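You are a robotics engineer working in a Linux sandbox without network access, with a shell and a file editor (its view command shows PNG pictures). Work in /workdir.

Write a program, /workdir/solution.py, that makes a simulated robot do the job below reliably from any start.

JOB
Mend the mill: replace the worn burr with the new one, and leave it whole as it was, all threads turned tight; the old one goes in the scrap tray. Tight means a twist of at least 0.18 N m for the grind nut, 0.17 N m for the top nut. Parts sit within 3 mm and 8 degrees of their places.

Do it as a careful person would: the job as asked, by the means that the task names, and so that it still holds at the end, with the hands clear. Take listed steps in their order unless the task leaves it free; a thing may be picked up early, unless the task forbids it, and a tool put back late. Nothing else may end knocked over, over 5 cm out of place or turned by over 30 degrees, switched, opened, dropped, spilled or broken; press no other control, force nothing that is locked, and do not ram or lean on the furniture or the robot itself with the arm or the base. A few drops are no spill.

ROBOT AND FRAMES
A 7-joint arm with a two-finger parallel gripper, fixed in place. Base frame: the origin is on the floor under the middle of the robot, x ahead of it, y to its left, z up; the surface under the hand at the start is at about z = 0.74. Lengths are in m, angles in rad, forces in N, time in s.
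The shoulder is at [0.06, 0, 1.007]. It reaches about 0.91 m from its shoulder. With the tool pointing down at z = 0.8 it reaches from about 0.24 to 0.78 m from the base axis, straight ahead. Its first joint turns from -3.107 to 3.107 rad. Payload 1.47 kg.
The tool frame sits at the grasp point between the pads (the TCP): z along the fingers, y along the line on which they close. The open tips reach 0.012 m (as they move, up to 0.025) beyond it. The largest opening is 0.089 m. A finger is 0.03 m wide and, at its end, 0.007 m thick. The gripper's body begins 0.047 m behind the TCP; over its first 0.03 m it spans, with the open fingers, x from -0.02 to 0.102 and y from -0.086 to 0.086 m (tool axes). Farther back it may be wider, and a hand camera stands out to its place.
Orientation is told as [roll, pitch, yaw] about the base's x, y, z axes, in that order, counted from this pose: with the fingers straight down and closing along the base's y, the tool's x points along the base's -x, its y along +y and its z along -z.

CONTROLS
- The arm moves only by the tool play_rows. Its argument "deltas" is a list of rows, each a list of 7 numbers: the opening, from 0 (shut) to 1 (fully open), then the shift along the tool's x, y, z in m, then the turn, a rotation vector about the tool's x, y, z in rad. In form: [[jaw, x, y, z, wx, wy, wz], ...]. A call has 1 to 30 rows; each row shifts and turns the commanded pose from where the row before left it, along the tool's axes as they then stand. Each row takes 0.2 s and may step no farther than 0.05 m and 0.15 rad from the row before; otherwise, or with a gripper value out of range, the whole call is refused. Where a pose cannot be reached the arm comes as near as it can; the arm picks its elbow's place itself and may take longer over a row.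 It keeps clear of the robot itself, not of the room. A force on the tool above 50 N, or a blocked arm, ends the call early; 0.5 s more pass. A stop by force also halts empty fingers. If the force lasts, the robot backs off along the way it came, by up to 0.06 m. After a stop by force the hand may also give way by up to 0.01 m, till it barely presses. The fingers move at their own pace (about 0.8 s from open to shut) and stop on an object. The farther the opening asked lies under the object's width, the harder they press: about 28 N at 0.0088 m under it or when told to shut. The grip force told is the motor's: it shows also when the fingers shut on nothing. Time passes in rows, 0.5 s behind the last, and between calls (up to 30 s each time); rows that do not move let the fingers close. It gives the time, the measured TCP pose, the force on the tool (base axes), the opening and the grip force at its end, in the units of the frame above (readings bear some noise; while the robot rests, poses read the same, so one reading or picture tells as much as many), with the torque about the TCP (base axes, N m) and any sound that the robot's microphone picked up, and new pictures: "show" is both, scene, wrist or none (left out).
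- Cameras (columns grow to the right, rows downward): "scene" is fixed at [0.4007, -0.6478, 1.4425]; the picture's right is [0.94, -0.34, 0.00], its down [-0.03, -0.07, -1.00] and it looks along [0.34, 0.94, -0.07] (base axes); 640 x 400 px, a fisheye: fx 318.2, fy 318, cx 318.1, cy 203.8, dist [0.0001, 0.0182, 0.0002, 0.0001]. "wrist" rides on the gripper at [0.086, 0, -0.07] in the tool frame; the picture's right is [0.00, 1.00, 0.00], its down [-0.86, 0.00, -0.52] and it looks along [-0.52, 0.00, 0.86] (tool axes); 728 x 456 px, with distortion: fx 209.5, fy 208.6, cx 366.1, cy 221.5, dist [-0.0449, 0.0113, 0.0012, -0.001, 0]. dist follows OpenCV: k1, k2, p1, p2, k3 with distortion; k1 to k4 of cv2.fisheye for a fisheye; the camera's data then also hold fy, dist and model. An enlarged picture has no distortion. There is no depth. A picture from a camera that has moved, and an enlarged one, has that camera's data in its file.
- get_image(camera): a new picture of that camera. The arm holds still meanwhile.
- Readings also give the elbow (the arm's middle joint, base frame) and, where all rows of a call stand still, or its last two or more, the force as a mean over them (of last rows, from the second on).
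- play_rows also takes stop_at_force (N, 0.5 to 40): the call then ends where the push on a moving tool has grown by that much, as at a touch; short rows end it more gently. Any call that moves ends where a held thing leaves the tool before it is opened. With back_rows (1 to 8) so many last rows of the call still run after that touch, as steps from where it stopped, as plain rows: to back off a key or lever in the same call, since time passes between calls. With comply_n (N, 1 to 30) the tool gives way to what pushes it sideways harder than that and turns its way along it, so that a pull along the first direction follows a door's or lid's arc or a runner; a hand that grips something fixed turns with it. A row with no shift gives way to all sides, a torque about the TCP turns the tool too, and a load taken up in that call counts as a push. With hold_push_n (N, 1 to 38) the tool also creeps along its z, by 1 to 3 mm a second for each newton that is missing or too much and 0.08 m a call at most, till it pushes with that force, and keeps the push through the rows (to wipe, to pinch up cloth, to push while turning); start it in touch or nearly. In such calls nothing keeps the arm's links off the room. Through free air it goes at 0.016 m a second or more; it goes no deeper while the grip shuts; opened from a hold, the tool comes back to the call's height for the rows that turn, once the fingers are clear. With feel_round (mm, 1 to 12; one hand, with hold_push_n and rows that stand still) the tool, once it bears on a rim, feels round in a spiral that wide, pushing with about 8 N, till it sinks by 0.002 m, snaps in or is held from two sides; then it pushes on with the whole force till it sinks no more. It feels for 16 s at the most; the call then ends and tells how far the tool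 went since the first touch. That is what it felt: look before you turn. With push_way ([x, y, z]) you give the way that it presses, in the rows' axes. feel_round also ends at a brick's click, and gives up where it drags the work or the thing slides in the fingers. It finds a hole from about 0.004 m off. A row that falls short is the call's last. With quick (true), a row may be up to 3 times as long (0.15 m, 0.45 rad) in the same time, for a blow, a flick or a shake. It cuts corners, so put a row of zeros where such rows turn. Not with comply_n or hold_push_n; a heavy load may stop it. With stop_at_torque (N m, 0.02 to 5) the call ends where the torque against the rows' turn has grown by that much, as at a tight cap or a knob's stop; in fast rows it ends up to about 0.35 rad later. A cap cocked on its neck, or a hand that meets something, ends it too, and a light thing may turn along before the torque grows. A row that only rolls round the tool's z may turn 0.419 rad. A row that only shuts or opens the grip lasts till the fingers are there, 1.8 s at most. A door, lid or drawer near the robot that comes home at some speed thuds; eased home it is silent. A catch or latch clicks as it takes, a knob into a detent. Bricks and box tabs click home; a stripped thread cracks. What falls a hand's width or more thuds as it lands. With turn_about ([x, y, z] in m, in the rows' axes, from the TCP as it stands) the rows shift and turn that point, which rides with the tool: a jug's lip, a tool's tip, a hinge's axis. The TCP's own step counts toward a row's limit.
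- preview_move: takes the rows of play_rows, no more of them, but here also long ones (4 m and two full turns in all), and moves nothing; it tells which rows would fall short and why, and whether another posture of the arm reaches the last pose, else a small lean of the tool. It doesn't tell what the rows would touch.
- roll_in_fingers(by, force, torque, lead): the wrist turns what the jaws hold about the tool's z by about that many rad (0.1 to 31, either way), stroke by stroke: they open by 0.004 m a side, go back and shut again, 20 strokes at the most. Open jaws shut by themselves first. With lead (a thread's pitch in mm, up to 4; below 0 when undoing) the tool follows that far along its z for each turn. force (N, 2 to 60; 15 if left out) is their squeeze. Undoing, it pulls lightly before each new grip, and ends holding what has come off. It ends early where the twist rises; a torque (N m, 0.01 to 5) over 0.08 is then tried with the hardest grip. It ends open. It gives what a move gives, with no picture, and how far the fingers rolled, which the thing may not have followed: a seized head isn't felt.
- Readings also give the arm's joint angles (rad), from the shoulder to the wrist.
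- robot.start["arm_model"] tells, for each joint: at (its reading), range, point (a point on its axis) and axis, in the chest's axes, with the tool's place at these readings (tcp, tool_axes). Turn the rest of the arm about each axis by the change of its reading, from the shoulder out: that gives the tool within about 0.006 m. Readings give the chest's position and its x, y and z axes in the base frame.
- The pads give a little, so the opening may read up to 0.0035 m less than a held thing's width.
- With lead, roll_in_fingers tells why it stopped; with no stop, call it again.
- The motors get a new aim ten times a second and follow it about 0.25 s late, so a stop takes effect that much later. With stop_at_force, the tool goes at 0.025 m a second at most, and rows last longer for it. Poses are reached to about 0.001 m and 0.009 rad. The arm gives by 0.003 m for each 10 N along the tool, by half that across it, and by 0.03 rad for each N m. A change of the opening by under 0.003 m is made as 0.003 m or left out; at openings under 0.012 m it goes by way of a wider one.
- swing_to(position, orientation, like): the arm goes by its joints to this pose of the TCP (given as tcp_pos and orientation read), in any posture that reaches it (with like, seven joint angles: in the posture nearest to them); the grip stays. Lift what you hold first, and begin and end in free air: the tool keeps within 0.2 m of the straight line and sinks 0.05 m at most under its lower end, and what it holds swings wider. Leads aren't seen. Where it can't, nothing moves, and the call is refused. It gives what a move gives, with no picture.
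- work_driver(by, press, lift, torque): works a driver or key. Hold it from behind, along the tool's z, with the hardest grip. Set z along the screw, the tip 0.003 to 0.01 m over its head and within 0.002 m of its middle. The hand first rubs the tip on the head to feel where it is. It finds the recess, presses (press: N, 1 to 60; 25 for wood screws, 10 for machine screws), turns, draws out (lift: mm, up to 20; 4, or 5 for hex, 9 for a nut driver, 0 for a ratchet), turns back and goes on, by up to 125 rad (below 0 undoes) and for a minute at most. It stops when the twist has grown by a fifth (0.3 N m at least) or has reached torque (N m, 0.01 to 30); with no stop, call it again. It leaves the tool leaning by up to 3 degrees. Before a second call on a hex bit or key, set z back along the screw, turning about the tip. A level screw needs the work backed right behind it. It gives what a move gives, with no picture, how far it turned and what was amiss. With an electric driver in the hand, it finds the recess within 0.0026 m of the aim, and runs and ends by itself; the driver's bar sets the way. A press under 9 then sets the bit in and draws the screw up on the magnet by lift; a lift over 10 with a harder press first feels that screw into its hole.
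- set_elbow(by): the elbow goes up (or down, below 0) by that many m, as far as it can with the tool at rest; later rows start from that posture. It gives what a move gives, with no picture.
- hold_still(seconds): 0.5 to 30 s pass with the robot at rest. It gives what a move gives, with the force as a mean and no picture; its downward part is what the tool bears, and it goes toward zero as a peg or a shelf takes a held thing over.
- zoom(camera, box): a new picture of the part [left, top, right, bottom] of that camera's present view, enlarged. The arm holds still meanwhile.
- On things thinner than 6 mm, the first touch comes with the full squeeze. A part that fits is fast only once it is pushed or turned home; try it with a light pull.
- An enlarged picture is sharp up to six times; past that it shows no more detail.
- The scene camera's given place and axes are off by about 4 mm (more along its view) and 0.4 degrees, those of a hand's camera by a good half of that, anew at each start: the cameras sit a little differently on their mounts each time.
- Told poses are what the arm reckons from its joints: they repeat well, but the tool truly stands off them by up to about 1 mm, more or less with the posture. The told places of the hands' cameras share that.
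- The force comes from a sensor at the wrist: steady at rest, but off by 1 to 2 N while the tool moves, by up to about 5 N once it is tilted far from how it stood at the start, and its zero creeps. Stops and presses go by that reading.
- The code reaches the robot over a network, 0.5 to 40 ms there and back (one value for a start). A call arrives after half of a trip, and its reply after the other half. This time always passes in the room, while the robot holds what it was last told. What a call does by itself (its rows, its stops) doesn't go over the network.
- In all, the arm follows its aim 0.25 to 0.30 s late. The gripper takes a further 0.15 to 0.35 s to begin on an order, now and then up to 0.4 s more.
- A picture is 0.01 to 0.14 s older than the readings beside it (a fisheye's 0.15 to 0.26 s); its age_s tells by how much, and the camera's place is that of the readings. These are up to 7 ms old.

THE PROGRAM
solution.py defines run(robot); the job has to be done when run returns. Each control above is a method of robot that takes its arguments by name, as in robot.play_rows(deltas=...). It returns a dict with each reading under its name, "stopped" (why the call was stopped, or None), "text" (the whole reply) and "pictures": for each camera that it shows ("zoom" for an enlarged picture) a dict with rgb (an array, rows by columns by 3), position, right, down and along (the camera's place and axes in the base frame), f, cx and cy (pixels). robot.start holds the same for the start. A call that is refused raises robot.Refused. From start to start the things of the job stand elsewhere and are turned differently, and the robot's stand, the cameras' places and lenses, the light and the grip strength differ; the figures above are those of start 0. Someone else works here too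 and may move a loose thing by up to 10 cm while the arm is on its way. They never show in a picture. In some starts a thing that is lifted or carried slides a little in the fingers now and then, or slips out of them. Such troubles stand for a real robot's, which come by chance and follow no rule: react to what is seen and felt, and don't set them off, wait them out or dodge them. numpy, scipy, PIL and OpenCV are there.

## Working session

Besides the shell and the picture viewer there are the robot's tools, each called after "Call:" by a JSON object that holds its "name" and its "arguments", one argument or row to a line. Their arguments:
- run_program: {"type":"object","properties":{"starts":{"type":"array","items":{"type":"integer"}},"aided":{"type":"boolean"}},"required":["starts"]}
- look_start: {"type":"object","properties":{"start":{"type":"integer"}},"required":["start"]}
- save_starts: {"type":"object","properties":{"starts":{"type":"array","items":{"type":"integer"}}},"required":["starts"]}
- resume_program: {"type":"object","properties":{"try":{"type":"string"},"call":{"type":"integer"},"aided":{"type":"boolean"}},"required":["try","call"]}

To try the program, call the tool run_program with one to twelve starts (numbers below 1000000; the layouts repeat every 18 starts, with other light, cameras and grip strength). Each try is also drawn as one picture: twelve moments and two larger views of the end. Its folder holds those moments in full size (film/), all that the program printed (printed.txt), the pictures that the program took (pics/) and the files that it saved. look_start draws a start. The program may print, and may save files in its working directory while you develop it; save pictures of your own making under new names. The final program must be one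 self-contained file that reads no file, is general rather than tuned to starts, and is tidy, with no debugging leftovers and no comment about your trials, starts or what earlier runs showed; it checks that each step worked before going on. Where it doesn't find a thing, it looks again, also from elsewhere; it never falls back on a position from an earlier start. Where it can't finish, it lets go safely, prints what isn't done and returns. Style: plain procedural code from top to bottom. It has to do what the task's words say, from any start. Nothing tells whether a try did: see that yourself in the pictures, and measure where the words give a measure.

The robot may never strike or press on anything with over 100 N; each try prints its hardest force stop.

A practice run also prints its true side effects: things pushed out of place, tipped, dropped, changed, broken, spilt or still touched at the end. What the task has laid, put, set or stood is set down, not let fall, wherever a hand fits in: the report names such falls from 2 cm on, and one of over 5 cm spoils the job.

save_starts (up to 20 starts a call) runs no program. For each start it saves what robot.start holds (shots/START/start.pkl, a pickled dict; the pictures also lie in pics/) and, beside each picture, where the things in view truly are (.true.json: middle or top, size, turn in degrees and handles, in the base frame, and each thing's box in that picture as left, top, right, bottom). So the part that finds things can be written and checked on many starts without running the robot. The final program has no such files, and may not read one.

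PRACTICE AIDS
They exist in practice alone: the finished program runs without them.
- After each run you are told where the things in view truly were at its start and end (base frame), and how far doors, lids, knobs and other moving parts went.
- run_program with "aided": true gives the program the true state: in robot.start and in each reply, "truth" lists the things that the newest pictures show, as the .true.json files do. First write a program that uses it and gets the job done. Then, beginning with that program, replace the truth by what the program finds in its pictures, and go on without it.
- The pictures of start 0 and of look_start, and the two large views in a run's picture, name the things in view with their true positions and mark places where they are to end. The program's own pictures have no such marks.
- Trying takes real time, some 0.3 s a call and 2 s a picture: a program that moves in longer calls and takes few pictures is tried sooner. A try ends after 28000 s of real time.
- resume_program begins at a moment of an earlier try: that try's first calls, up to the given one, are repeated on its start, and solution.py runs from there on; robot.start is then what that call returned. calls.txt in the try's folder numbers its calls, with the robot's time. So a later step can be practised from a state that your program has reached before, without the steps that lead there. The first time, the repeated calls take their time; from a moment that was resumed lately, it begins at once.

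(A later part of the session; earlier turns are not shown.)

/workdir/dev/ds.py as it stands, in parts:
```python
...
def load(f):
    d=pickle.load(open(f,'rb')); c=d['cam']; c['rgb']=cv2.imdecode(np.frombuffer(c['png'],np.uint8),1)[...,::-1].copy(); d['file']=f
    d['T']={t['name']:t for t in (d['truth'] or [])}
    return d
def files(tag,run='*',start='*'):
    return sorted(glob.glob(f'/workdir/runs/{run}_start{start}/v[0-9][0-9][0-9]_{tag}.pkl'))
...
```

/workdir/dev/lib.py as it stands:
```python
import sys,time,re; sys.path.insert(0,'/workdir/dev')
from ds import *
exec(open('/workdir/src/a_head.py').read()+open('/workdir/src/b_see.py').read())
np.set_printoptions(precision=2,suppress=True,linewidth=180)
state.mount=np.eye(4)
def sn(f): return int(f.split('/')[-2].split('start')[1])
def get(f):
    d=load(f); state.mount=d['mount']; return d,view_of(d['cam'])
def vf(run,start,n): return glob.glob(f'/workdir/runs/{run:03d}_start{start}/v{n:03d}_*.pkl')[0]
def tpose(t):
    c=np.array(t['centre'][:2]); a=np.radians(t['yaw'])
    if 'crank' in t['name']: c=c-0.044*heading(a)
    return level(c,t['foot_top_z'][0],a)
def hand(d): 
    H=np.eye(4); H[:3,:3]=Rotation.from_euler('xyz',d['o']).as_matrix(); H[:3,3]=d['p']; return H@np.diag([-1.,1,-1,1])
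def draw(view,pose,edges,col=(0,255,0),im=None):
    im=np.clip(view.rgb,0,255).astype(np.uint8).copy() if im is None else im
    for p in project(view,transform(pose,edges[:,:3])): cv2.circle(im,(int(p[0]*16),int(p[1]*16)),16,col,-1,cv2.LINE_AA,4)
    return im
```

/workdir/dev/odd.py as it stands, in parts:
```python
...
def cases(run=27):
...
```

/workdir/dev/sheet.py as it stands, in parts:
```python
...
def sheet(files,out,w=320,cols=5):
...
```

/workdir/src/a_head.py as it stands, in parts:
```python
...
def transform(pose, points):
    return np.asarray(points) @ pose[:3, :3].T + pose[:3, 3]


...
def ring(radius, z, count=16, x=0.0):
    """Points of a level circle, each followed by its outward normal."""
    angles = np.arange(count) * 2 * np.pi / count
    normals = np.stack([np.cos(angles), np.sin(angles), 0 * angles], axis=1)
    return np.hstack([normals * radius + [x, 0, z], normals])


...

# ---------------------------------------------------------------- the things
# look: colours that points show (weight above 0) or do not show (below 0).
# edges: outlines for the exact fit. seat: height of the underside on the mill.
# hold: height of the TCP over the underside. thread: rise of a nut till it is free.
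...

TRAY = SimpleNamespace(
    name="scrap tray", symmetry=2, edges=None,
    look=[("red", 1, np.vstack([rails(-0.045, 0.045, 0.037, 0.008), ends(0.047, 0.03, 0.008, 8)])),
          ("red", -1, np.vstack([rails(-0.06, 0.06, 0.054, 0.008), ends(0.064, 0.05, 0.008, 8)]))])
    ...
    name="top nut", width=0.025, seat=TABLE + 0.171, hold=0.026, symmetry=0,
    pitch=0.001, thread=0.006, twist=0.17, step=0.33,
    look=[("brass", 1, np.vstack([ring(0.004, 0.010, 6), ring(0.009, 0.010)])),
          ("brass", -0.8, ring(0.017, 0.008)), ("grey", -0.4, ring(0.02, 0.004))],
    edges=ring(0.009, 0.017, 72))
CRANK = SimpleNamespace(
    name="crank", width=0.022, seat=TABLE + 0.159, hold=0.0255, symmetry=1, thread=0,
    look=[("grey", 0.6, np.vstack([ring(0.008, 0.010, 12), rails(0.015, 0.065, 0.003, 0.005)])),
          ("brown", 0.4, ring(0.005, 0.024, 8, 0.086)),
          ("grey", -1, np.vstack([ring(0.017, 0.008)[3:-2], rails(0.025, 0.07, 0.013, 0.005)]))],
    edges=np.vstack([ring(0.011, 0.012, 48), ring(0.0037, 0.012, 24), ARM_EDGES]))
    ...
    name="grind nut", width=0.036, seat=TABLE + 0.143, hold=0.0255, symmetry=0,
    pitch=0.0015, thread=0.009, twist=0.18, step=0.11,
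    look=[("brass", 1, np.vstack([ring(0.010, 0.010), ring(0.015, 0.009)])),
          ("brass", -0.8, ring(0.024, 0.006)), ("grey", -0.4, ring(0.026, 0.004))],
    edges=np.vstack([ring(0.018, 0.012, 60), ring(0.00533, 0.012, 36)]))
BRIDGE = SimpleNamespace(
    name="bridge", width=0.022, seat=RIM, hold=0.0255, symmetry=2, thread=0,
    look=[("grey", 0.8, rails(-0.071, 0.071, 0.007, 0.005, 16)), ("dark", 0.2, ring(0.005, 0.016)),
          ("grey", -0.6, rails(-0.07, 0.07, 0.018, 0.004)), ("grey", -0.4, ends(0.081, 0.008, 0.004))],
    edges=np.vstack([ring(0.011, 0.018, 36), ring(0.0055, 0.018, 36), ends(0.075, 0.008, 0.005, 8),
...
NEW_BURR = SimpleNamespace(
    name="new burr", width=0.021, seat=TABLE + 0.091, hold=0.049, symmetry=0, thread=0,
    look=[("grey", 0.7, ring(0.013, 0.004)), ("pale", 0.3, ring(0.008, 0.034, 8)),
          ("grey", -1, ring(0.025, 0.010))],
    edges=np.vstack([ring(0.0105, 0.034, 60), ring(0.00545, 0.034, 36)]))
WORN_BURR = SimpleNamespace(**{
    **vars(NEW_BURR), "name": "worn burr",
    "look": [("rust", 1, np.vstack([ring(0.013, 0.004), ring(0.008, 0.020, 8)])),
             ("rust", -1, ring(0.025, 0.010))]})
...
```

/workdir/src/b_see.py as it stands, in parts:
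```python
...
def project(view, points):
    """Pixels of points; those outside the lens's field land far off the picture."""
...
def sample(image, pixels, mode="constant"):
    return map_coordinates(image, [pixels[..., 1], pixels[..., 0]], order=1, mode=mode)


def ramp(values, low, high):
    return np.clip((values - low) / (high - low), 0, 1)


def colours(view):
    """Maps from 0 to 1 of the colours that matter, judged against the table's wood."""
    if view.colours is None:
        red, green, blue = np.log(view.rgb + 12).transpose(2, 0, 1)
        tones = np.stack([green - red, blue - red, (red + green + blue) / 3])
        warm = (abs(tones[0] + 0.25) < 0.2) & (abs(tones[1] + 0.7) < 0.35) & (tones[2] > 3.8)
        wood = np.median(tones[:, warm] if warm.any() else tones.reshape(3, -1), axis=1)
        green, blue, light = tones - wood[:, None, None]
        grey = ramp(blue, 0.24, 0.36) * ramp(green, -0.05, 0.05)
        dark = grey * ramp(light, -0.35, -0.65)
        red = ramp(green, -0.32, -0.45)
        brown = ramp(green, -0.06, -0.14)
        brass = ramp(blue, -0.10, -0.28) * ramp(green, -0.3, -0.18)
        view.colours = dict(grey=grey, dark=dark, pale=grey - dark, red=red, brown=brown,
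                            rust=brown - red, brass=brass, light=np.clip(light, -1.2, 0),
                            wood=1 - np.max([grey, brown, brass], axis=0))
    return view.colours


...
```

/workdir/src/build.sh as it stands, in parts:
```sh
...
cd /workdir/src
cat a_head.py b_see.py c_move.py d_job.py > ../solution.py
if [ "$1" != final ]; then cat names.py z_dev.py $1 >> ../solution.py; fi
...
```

View /tmp/a.png

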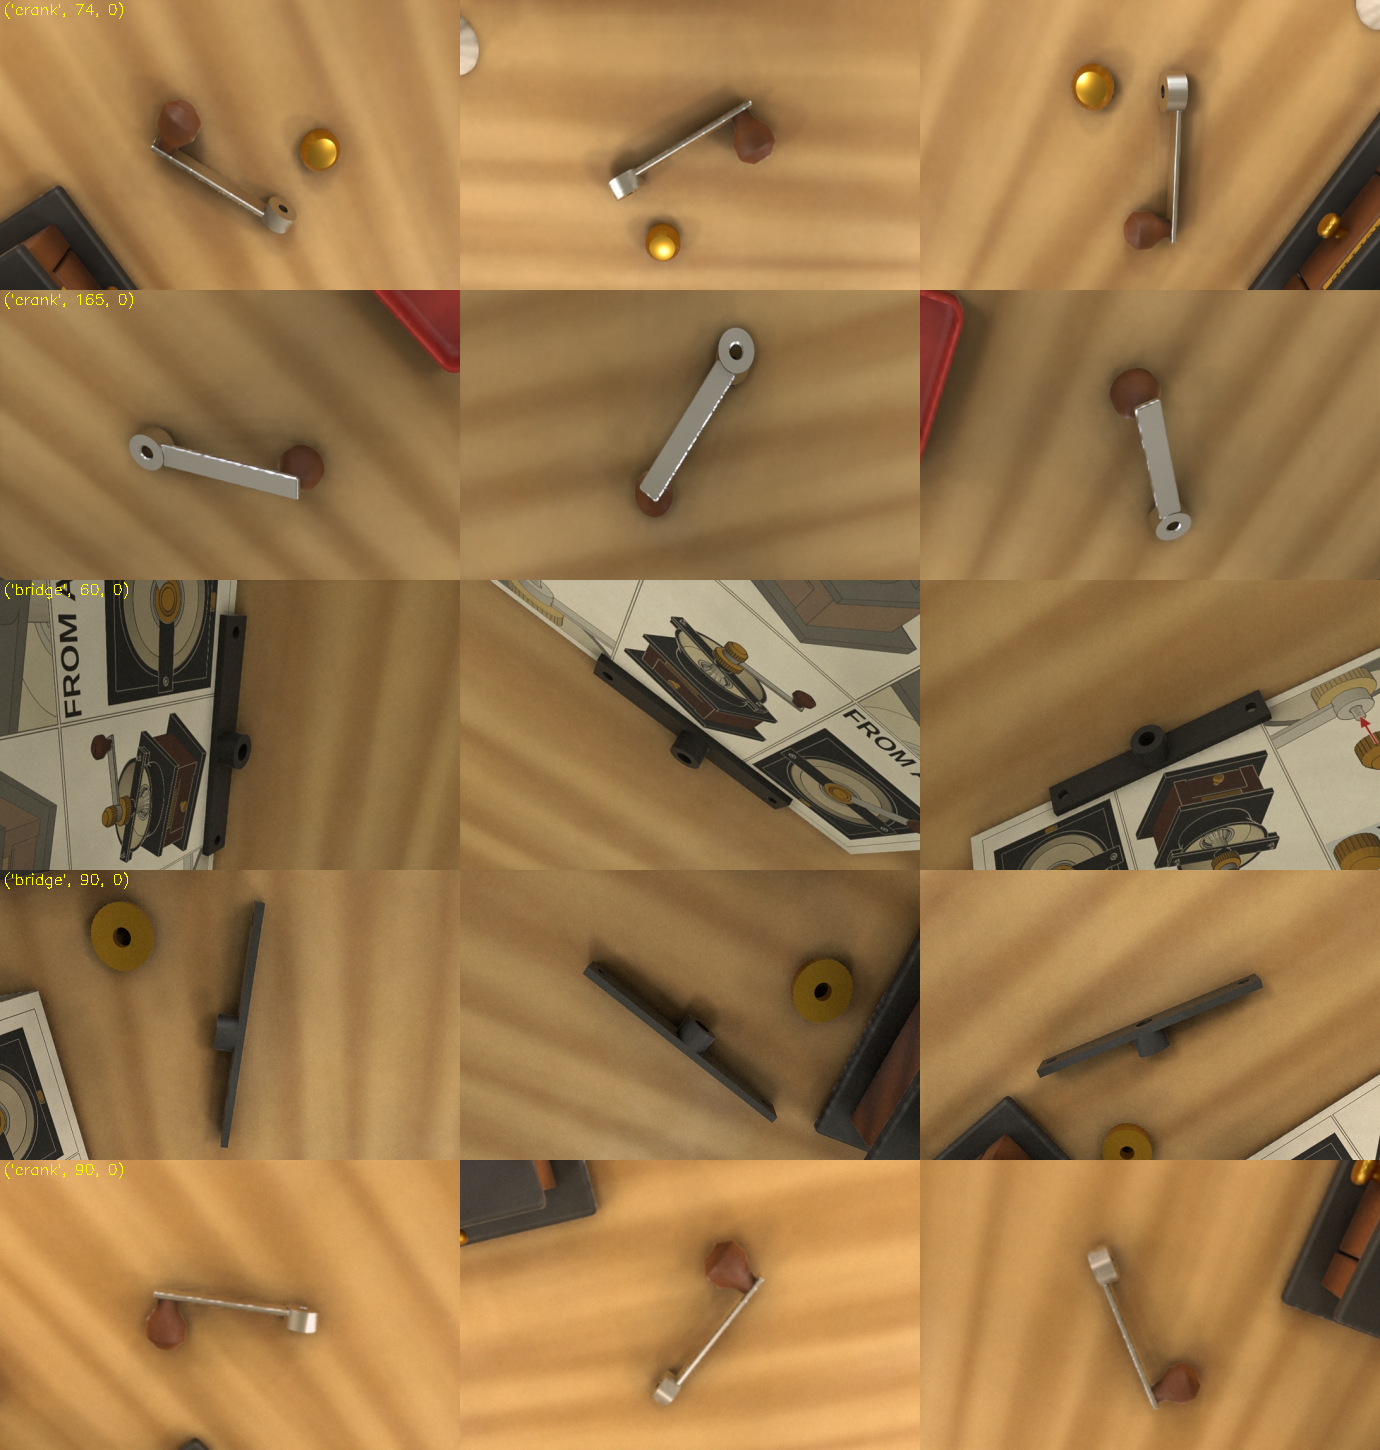

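View /tmp/b.png

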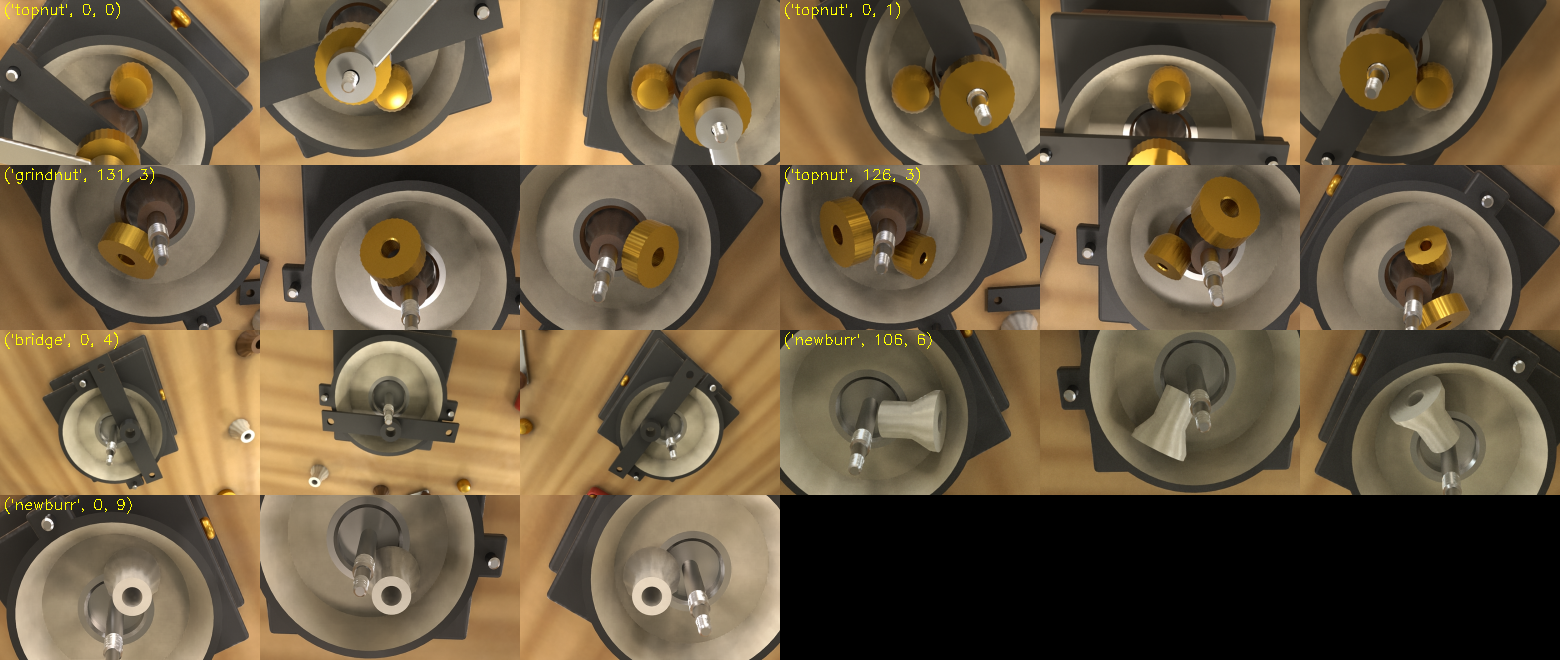

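```bash
cd /workdir/dev; cat > g1.py <<'E'
from odd import *
cs=cases(); seen=set()
for c in cs:
    for f in c['files']:
        for t in load(f)['truth'] or []:
            if t['name'] not in seen: seen.add(t['name']); print(t)
# finger outline: rectify the picture onto the plane x=+0.015 of the tool
f=files('pick_up_topnut','020',5)
ims=[]
for f in [f[-1], files('search_table_topnut','020',5)[0]]:
    d,v=get(f); H=hand(d); print(f,d['gap'])
    y,z=np.meshgrid(np.arange(-0.1,0.1,0.00025),np.arange(-0.06,0.04,0.00025))
    P=transform(H,np.stack([np.full_like(y,0.015),y,z],-1)); px=project(v,P)
    im=np.stack([sample(v.rgb[...,k],px) for k in range(3)],-1); im=np.clip(255*(im/255)**0.6,0,255).astype(np.uint8).copy()
    for k in range(-10,11): cv2.line(im,(400+k*40,0),(400+k*40,400),(0,255,0) if k else (255,0,0),1)
    for k in range(-6,5): cv2.line(im,(0,240+k*40),(800,240+k*40),(0,255,0) if k else (255,0,0),1)
    ims.append(im)
sheet(ims,'/tmp/a.png',2)
E
python g1.py
```

```text
{'name': 'new burr', 'centre': [0.682, -0.027, 0.757], 'size': [0.034, 0.034, 0.034], 'yaw': -99.0, 'tilt': 0, 'foot_top_z': [0.74, 0.774]}
{'name': 'bearing bridge', 'centre': [0.635, -0.17, 0.874], 'size': [0.15, 0.022, 0.018], 'yaw': -90.0, 'tilt': 0, 'foot_top_z': [0.865, 0.883]}
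{'name': 'mill crank', 'centre': [0.656, -0.21, 0.914], 'size': [0.11, 0.026, 0.036], 'yaw': -62.0, 'tilt': 5, 'foot_top_z': [0.891, 0.936]}
{'name': 'grind nut', 'centre': [0.635, -0.17, 0.889], 'size': [0.036, 0.036, 0.012], 'yaw': -90.0, 'tilt': 0, 'foot_top_z': [0.883, 0.895]}
{'name': 'top nut', 'centre': [0.605, -0.179, 0.85], 'size': [0.025, 0.025, 0.019], 'yaw': -39.0, 'tilt': 0, 'foot_top_z': [0.841, 0.86]}
{'name': 'worn burr', 'centre': [0.635, -0.17, 0.848], 'size': [0.034, 0.034, 0.034], 'yaw': -90.0, 'tilt': 0, 'foot_top_z': [0.831, 0.865]}
{'name': 'mill scrap', 'top': [0.665, -0.43, 0.744], 'size': [0.104, 0.084], 'yaw': -90.0}
{'name': 'hand coffee mill', 'centre': [0.635, -0.17, 0.831], 'size': [0.156, 0.156, 0.182], 'yaw': -90.0, 'tilt': 0, 'foot_top_z': [0.74, 0.922]}
{'name': 'coffee mill drawer', 'centre': [0.624, -0.17, 0.77], 'handles': [[0.562, -0.17, 0.776]], 'moves': 'slides', 'axis': [-1.0, 0.0, 0.0], 'now': 0.0, 'shut_open': [0.0, 0.06]}
{'name': 'scrap tray', 'centre': [0.665, -0.43, 0.752], 'size': [0.11, 0.09, 0.024], 'yaw': -90.0, 'tilt': 0, 'foot_top_z': [0.74, 0.764]}
{'name': 'leaflet', 'centre': [0.79, 0.388, 0.873], 'size': [0.42, 0.193, 0.265], 'yaw': -104.0, 'tilt': 0, 'foot_top_z': [0.74, 1.005]}
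/workdir/runs/020_start5/v114_pick_up_topnut.pkl 0.0248
/workdir/runs/020_start5/v110_search_table_topnut.pkl 0.0888
```

View /tmp/a.png

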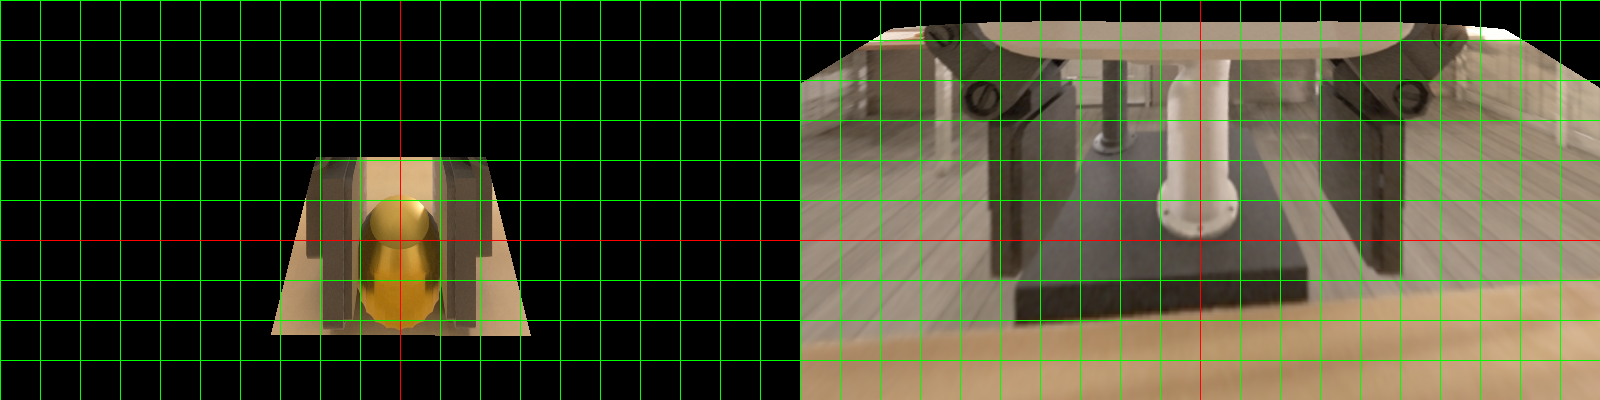

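```bash
cd /workdir/dev; cat > g2.py <<'E'
from odd import *
cs=cases()
# colour maps on the odd cases
col={'crank':('grey','brown'),'bridge':('grey','dark'),'topnut':('brass','brass'),'grindnut':('brass','brass'),'newburr':('grey','pale'),'wornburr':('rust','brown')}
ims=[];L=[]
for c in cs:
    if not c['truth'] or c['name'] in('crank',) and c['start'] not in(1,2,8): continue
    f=c['files'][3]; d,v=get(f); m=colours(v); a,b=col[c['name']]
    im=cv2.resize(v.rgb.clip(0,255).astype(np.uint8),(190,120),interpolation=cv2.INTER_AREA)
    e=cv2.resize((np.dstack([m[a],m[b],0*m[a]])*255).astype(np.uint8),(190,120),interpolation=cv2.INTER_AREA)
    ims.append(np.hstack([im,e])); L.append(f"{c['start']} {c['name']} {c['truth']['tilt']}")
sheet(ims,'/tmp/a.png',4,None,L)
E
python g2.py
```

```text
(no output)
```

View /tmp/a.png

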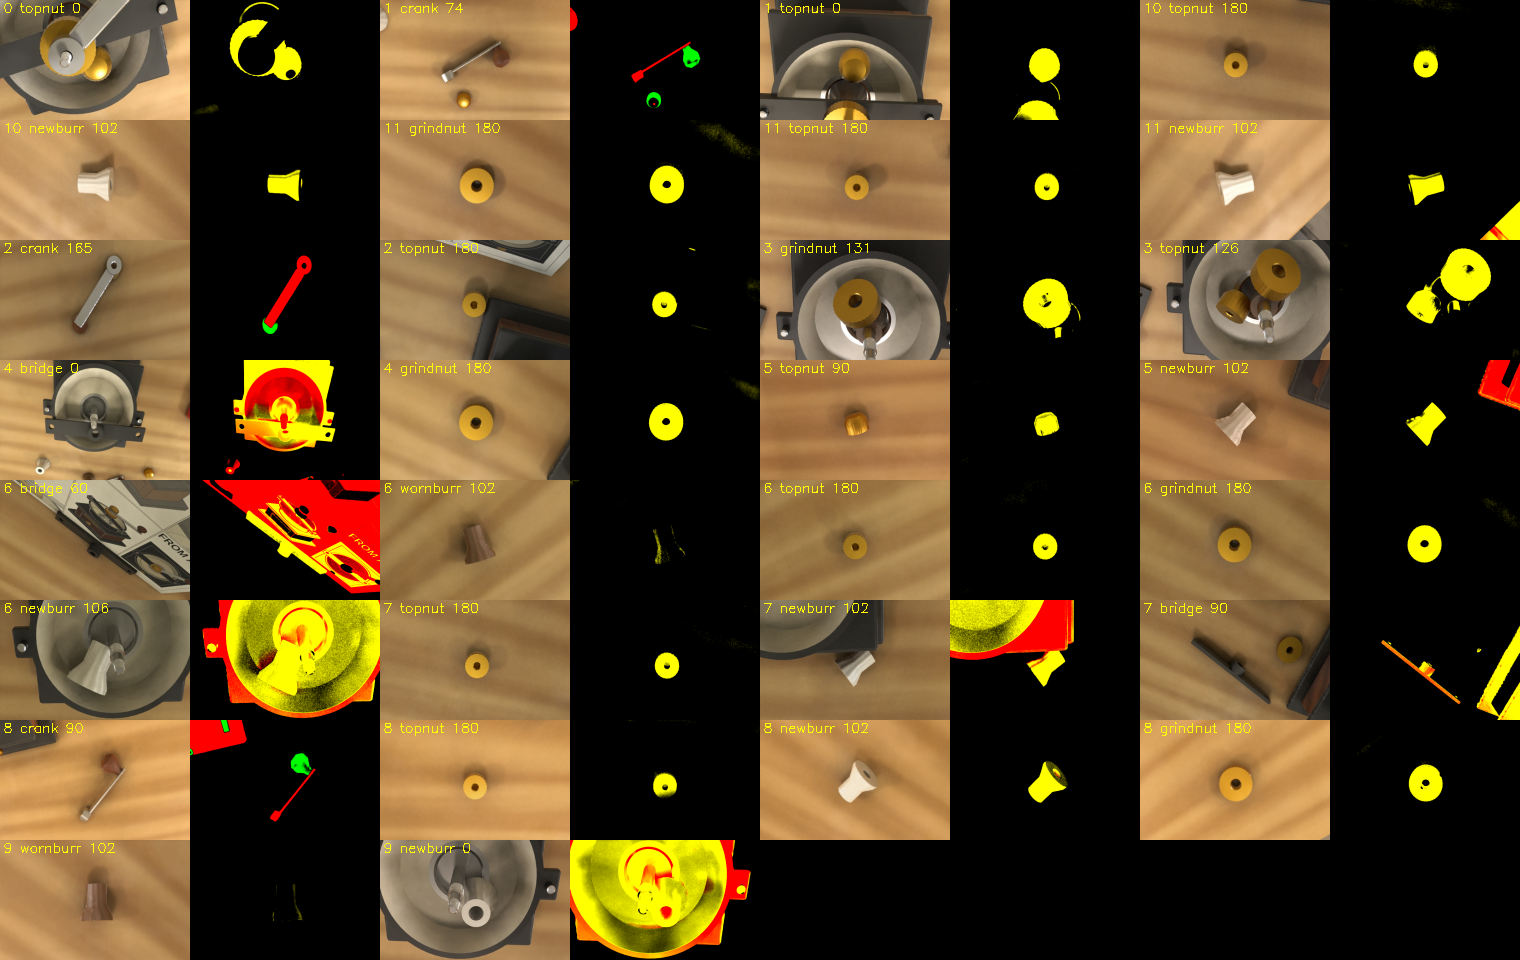

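```bash
cd /workdir/dev; grep -h "FAILED" ../runs/027_start*/log.txt | cut -c12- | sort | uniq -c | sort -rn | head -12; cat > g3.py <<'E'
from odd import *
import matplotlib; matplotlib.use('Agg'); import matplotlib.pyplot as plt
def tones(v):
    red, green, blue = np.log(v.rgb + 12).transpose(2, 0, 1)
    t = np.stack([green - red, blue - red, (red + green + blue) / 3])
    warm = (abs(t[0] + 0.25) < 0.2) & (abs(t[1] + 0.7) < 0.35) & (t[2] > 3.8)
    return t-np.median(t[:,warm],axis=1)[:,None,None]
fig,ax=plt.subplots(3,4,figsize=(16,11)); ax=ax.ravel(); k=0
for run,s in [(27,4),(27,5),(27,6),(27,7),(27,8),(27,9),(27,10),(27,11),(20,1),(20,12),(20,14),(20,4)]:
    W=[];B=[];T=[]
    for f in sorted(glob.glob(f'/workdir/runs/{run:03d}_start{s}/v*.pkl'))[::2]:
        d=pickle.load(open(f,'rb'))
        if d['cam'].get('dist') is None: continue
        t=[x for x in d['truth'] or [] if x['name']=='worn burr']
        if not t or t[0]['centre'][2]>0.8: continue
        d,v=get(f); c=np.array(t[0]['centre']); P=c+np.random.uniform(-1,1,(60,3))*0.005
        px=project(v,P)
        if px[:,1].max()>250 or px.min()<5 or px[:,0].max()>720: continue
        tt=tones(v); B.append(np.stack([sample(x,px) for x in tt],1))
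        P=np.c_[c[:2]+np.random.uniform(-.12,.12,(300,2)),np.full(300,0.74)]; P=P[norm(P[:,:2]-c[:2],axis=1)>0.03]; px=project(v,P); px=px[(px>0).all(1)&(px[:,0]<727)&(px[:,1]<250)]
        W.append(np.stack([sample(x,px) for x in tt],1))
    if not B: continue
    W=np.vstack(W);B=np.vstack(B); a=ax[k];k+=1
    a.scatter(W[:,1],W[:,0],s=2,c='g'); a.scatter(B[:,1],B[:,0],s=2,c='r'); a.set_xlim(-.4,.6); a.set_ylim(-.6,.3); a.grid(); a.set_title(f'{run}/{s} light {np.median(B[:,2]):.2f}')
plt.tight_layout(); plt.savefig('/tmp/a.png',dpi=80)
E
python g3.py
```

```text
      5   FAILED the worn burr was not found
      1   FAILED the top nut was not found
      1   FAILED the grind nut could not be takenTraceback (most recent call last):
  File "/workdir/dev/g3.py", line 2, in <module>
    import matplotlib; matplotlib.use('Agg'); import matplotlib.pyplot as plt
    ^^^^^^^^^^^^^^^^^
ModuleNotFoundError: No module named 'matplotlib'
```

View /tmp/a.png

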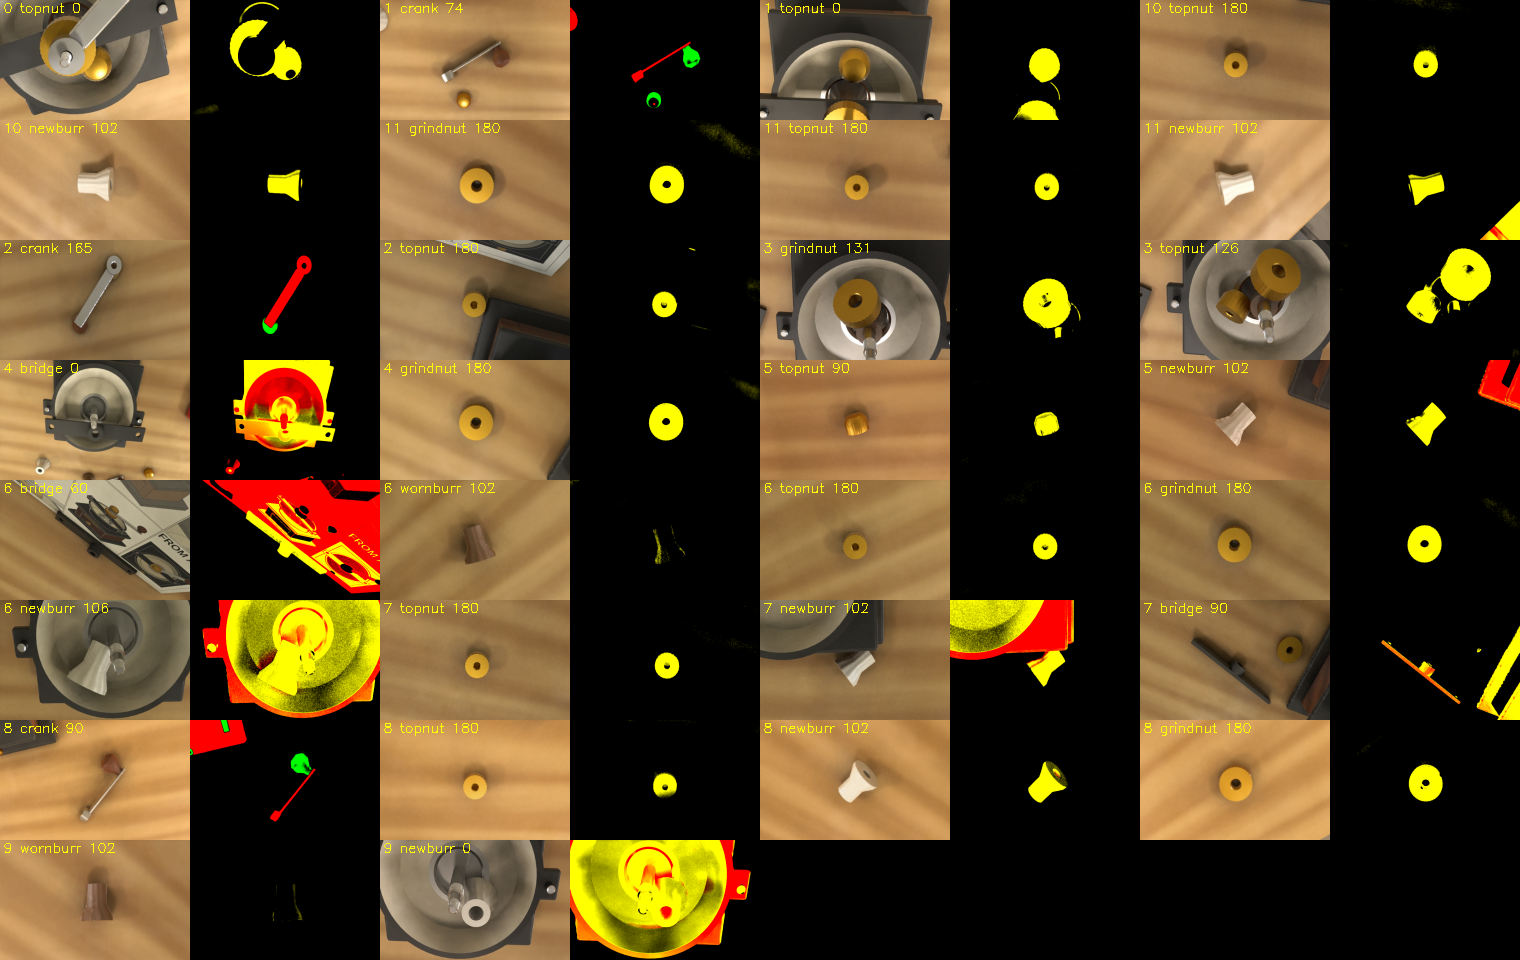

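```bash
cd /workdir/dev; python - <<'E'
s=open('g3.py').read()
s=s.replace("import matplotlib; matplotlib.use('Agg'); import matplotlib.pyplot as plt\n","")
s=s.replace("fig,ax=plt.subplots(3,4,figsize=(16,11)); ax=ax.ravel(); k=0","ims=[];L=[]")
a=s.index("    W=np.vstack(W)")
s=s[:a]+'''    W=np.vstack(W);B=np.vstack(B); im=np.full((240,300,3),30,np.uint8)
    for g in np.arange(-.4,.61,.1): cv2.line(im,(int((g+.4)*300),0),(int((g+.4)*300),240),(70,70,70) if abs(g)>.01 else (160,160,160)); cv2.line(im,(0,int((.3-g)*300)),(300,int((.3-g)*300)),(70,70,70) if abs(g)>.01 else (160,160,160))
    for X,c in((W,(0,255,0)),(B,(255,60,60))):
        u=((X[:,1]+.4)*300).astype(int).clip(0,299); w=((.3-X[:,0])*300).astype(int).clip(0,239); im[w,u]=c
    ims.append(im); L.append(f'{run}/{s} light {np.median(B[:,2]):.2f}')
sheet(ims,'/tmp/c.png',4,None,L)
'''
open('g3.py','w').write(s)
E
python g3.py
```

```text
(no output)
```

View /tmp/c.png

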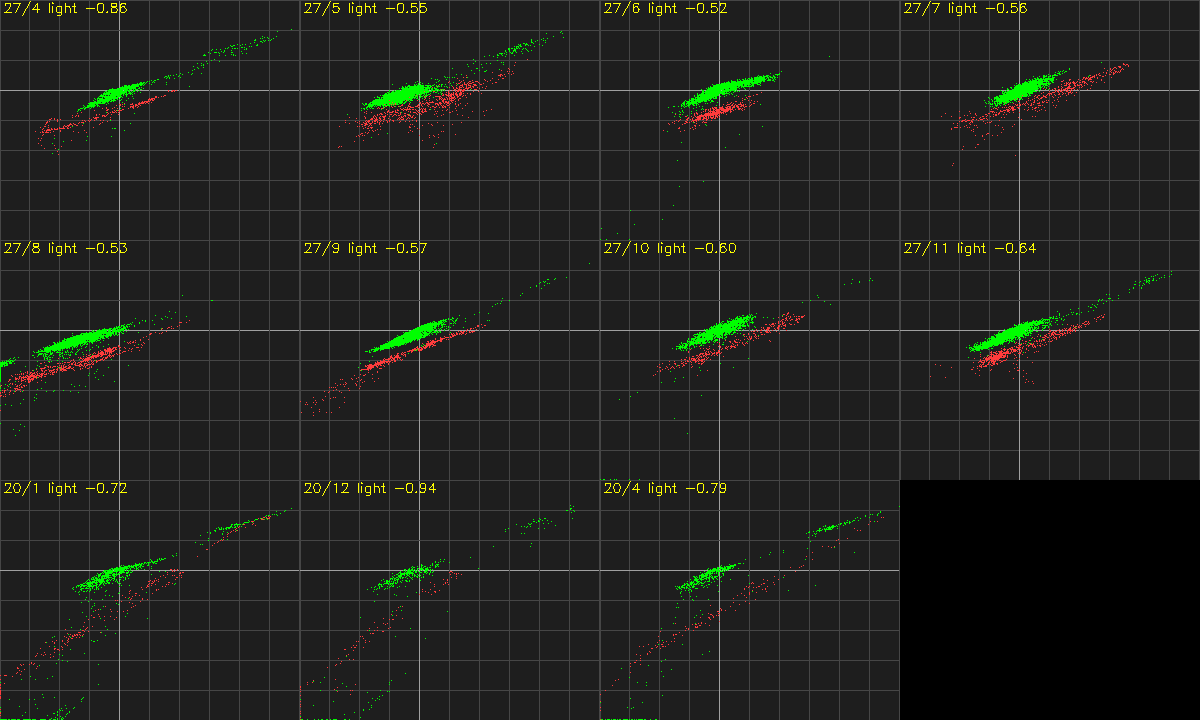

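```bash
cd /workdir/src; python - <<'E'
s=open('b_see.py').read()
s=s.replace("""        brass = ramp(blue""","""        rust = ramp(green - 0.35 * blue, -0.02, -0.045) * ramp(light, -0.1, -0.3) * (1 - red)
        brass = ramp(blue""")
s=s.replace("rust=brown - red, brass","rust=rust, brass")
open('b_see.py','w').write(s)
s=open('a_head.py').read()
s=s.replace('''

# ---------------------------------------------------------------- the things''','''

def lathe(*profile, x=0.0):
    """Corners of a convex piece that is round about z, from its radii at some heights."""
    return np.vstack([ring(radius, z, 20, x)[:, :3] for radius, z in profile])


def block(x0, x1, y, z0, z1):
    return np.array([[x, side * y, z] for x in (x0, x1) for side in (1, -1) for z in (z0, z1)])


# ---------------------------------------------------------------- the things''')
s=s.replace('''TRAY = SimpleNamespace(
    name="scrap tray", symmetry=2, edges=None,
''','''MILL_BODY = {"dark": [block(-0.07, 0.07, 0.07, -0.125, -0.11), block(-0.065, 0.065, 0.065, -0.11, -0.035),
                      lathe((0.057, -0.035), (0.057, 0)), block(-0.075, 0.075, 0.011, -0.008, 0)]}
BURR_PIECES = [lathe((0.017, 0), (0.017, 0.002), (0.0105, 0.016)),
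               lathe((0.0105, 0.016), (0.0105, 0.034))]

TRAY = SimpleNamespace(
    name="scrap tray", symmetry=2, body={"red": [block(-0.055, 0.055, 0.045, 0, 0.024)]},
''')
s=s.replace('''twist=0.17, step=0.33,
''','''twist=0.17, step=0.33,
    body={"brass": [lathe((0.0125, 0), (0.0125, 0.011), (0.009, 0.017), (0.003, 0.019))]},
''')
s=s.replace('''symmetry=1, thread=0,
''','''symmetry=1, thread=0,
    body={"grey": [lathe((0.011, 0), (0.011, 0.012)), block(0, 0.093, 0.007, 0.001, 0.005)],
          "brown": [lathe((0.005, 0.006), (0.013, 0.022), (0.010, 0.031), (0.003, 0.036), x=0.086)]},
''')
s=s.replace('''twist=0.18, step=0.11,
''','''twist=0.18, step=0.11,
    body={"brass": [lathe((0.018, 0), (0.018, 0.012))]},
''')
s=s.replace('''hold=0.0255, symmetry=2, thread=0,
''','''hold=0.0255, symmetry=2, thread=0,
    body={"grey": [lathe((0.011, 0), (0.011, 0.018)), block(-0.075, 0.075, 0.011, 0, 0.005)]},
''')
s=s.replace('''hold=0.049, symmetry=0, thread=0,
''','''hold=0.049, symmetry=0, thread=0,
    body={"grey": BURR_PIECES},
''')
s=s.replace('''"name": "worn burr",
''','''"name": "worn burr", "body": {"rust": BURR_PIECES},
''')
open('a_head.py','w').write(s)
E
cd ../dev; cat > g4.py <<'E'
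from odd import *
# overlay the body models on true upright poses in close pictures
def outline(v,pose,body,im):
    for ps in body.values():
        for c in ps:
            h=cv2.convexHull((16*project(v,transform(pose,c))).astype(np.int32)); cv2.polylines(im,[h],True,(0,255,0),1,cv2.LINE_AA,4)
    return im
if __name__=='__main__':
    ims=[]
    cs=cases()
    for c in cs:
        if (c['start'],c['name']) in((2,'topnut'),(4,'bridge')):
          for f in c['files'][:6:2][:2 if c['name']=='bridge' else 3]:
            d,v=get(f); m=d['mill']; im=outline(v,m,MILL_BODY,v.rgb.clip(0,255).astype(np.uint8).copy())
            p=project(v,m[:3,3]-[0,0,0.05]).astype(int); x=np.clip(p[0]-130,0,468); y=np.clip(p[1]-100,0,256); ims.append(cv2.resize(im[y:y+200,x:x+260],(520,400),interpolation=cv2.INTER_CUBIC))
    d,v=get(files('find_mill_','027',5)[1]); im=v.rgb.clip(0,255).astype(np.uint8).copy()
    m=get(files('search_table_newburr','027',5)[0])[0]['mill']; outline(v,m,MILL_BODY,im); ims.append(cv2.resize(im,(520,326)))
    sheet(ims,'/tmp/c.png',3)
E
python g4.py
```

```text
(no output)
```

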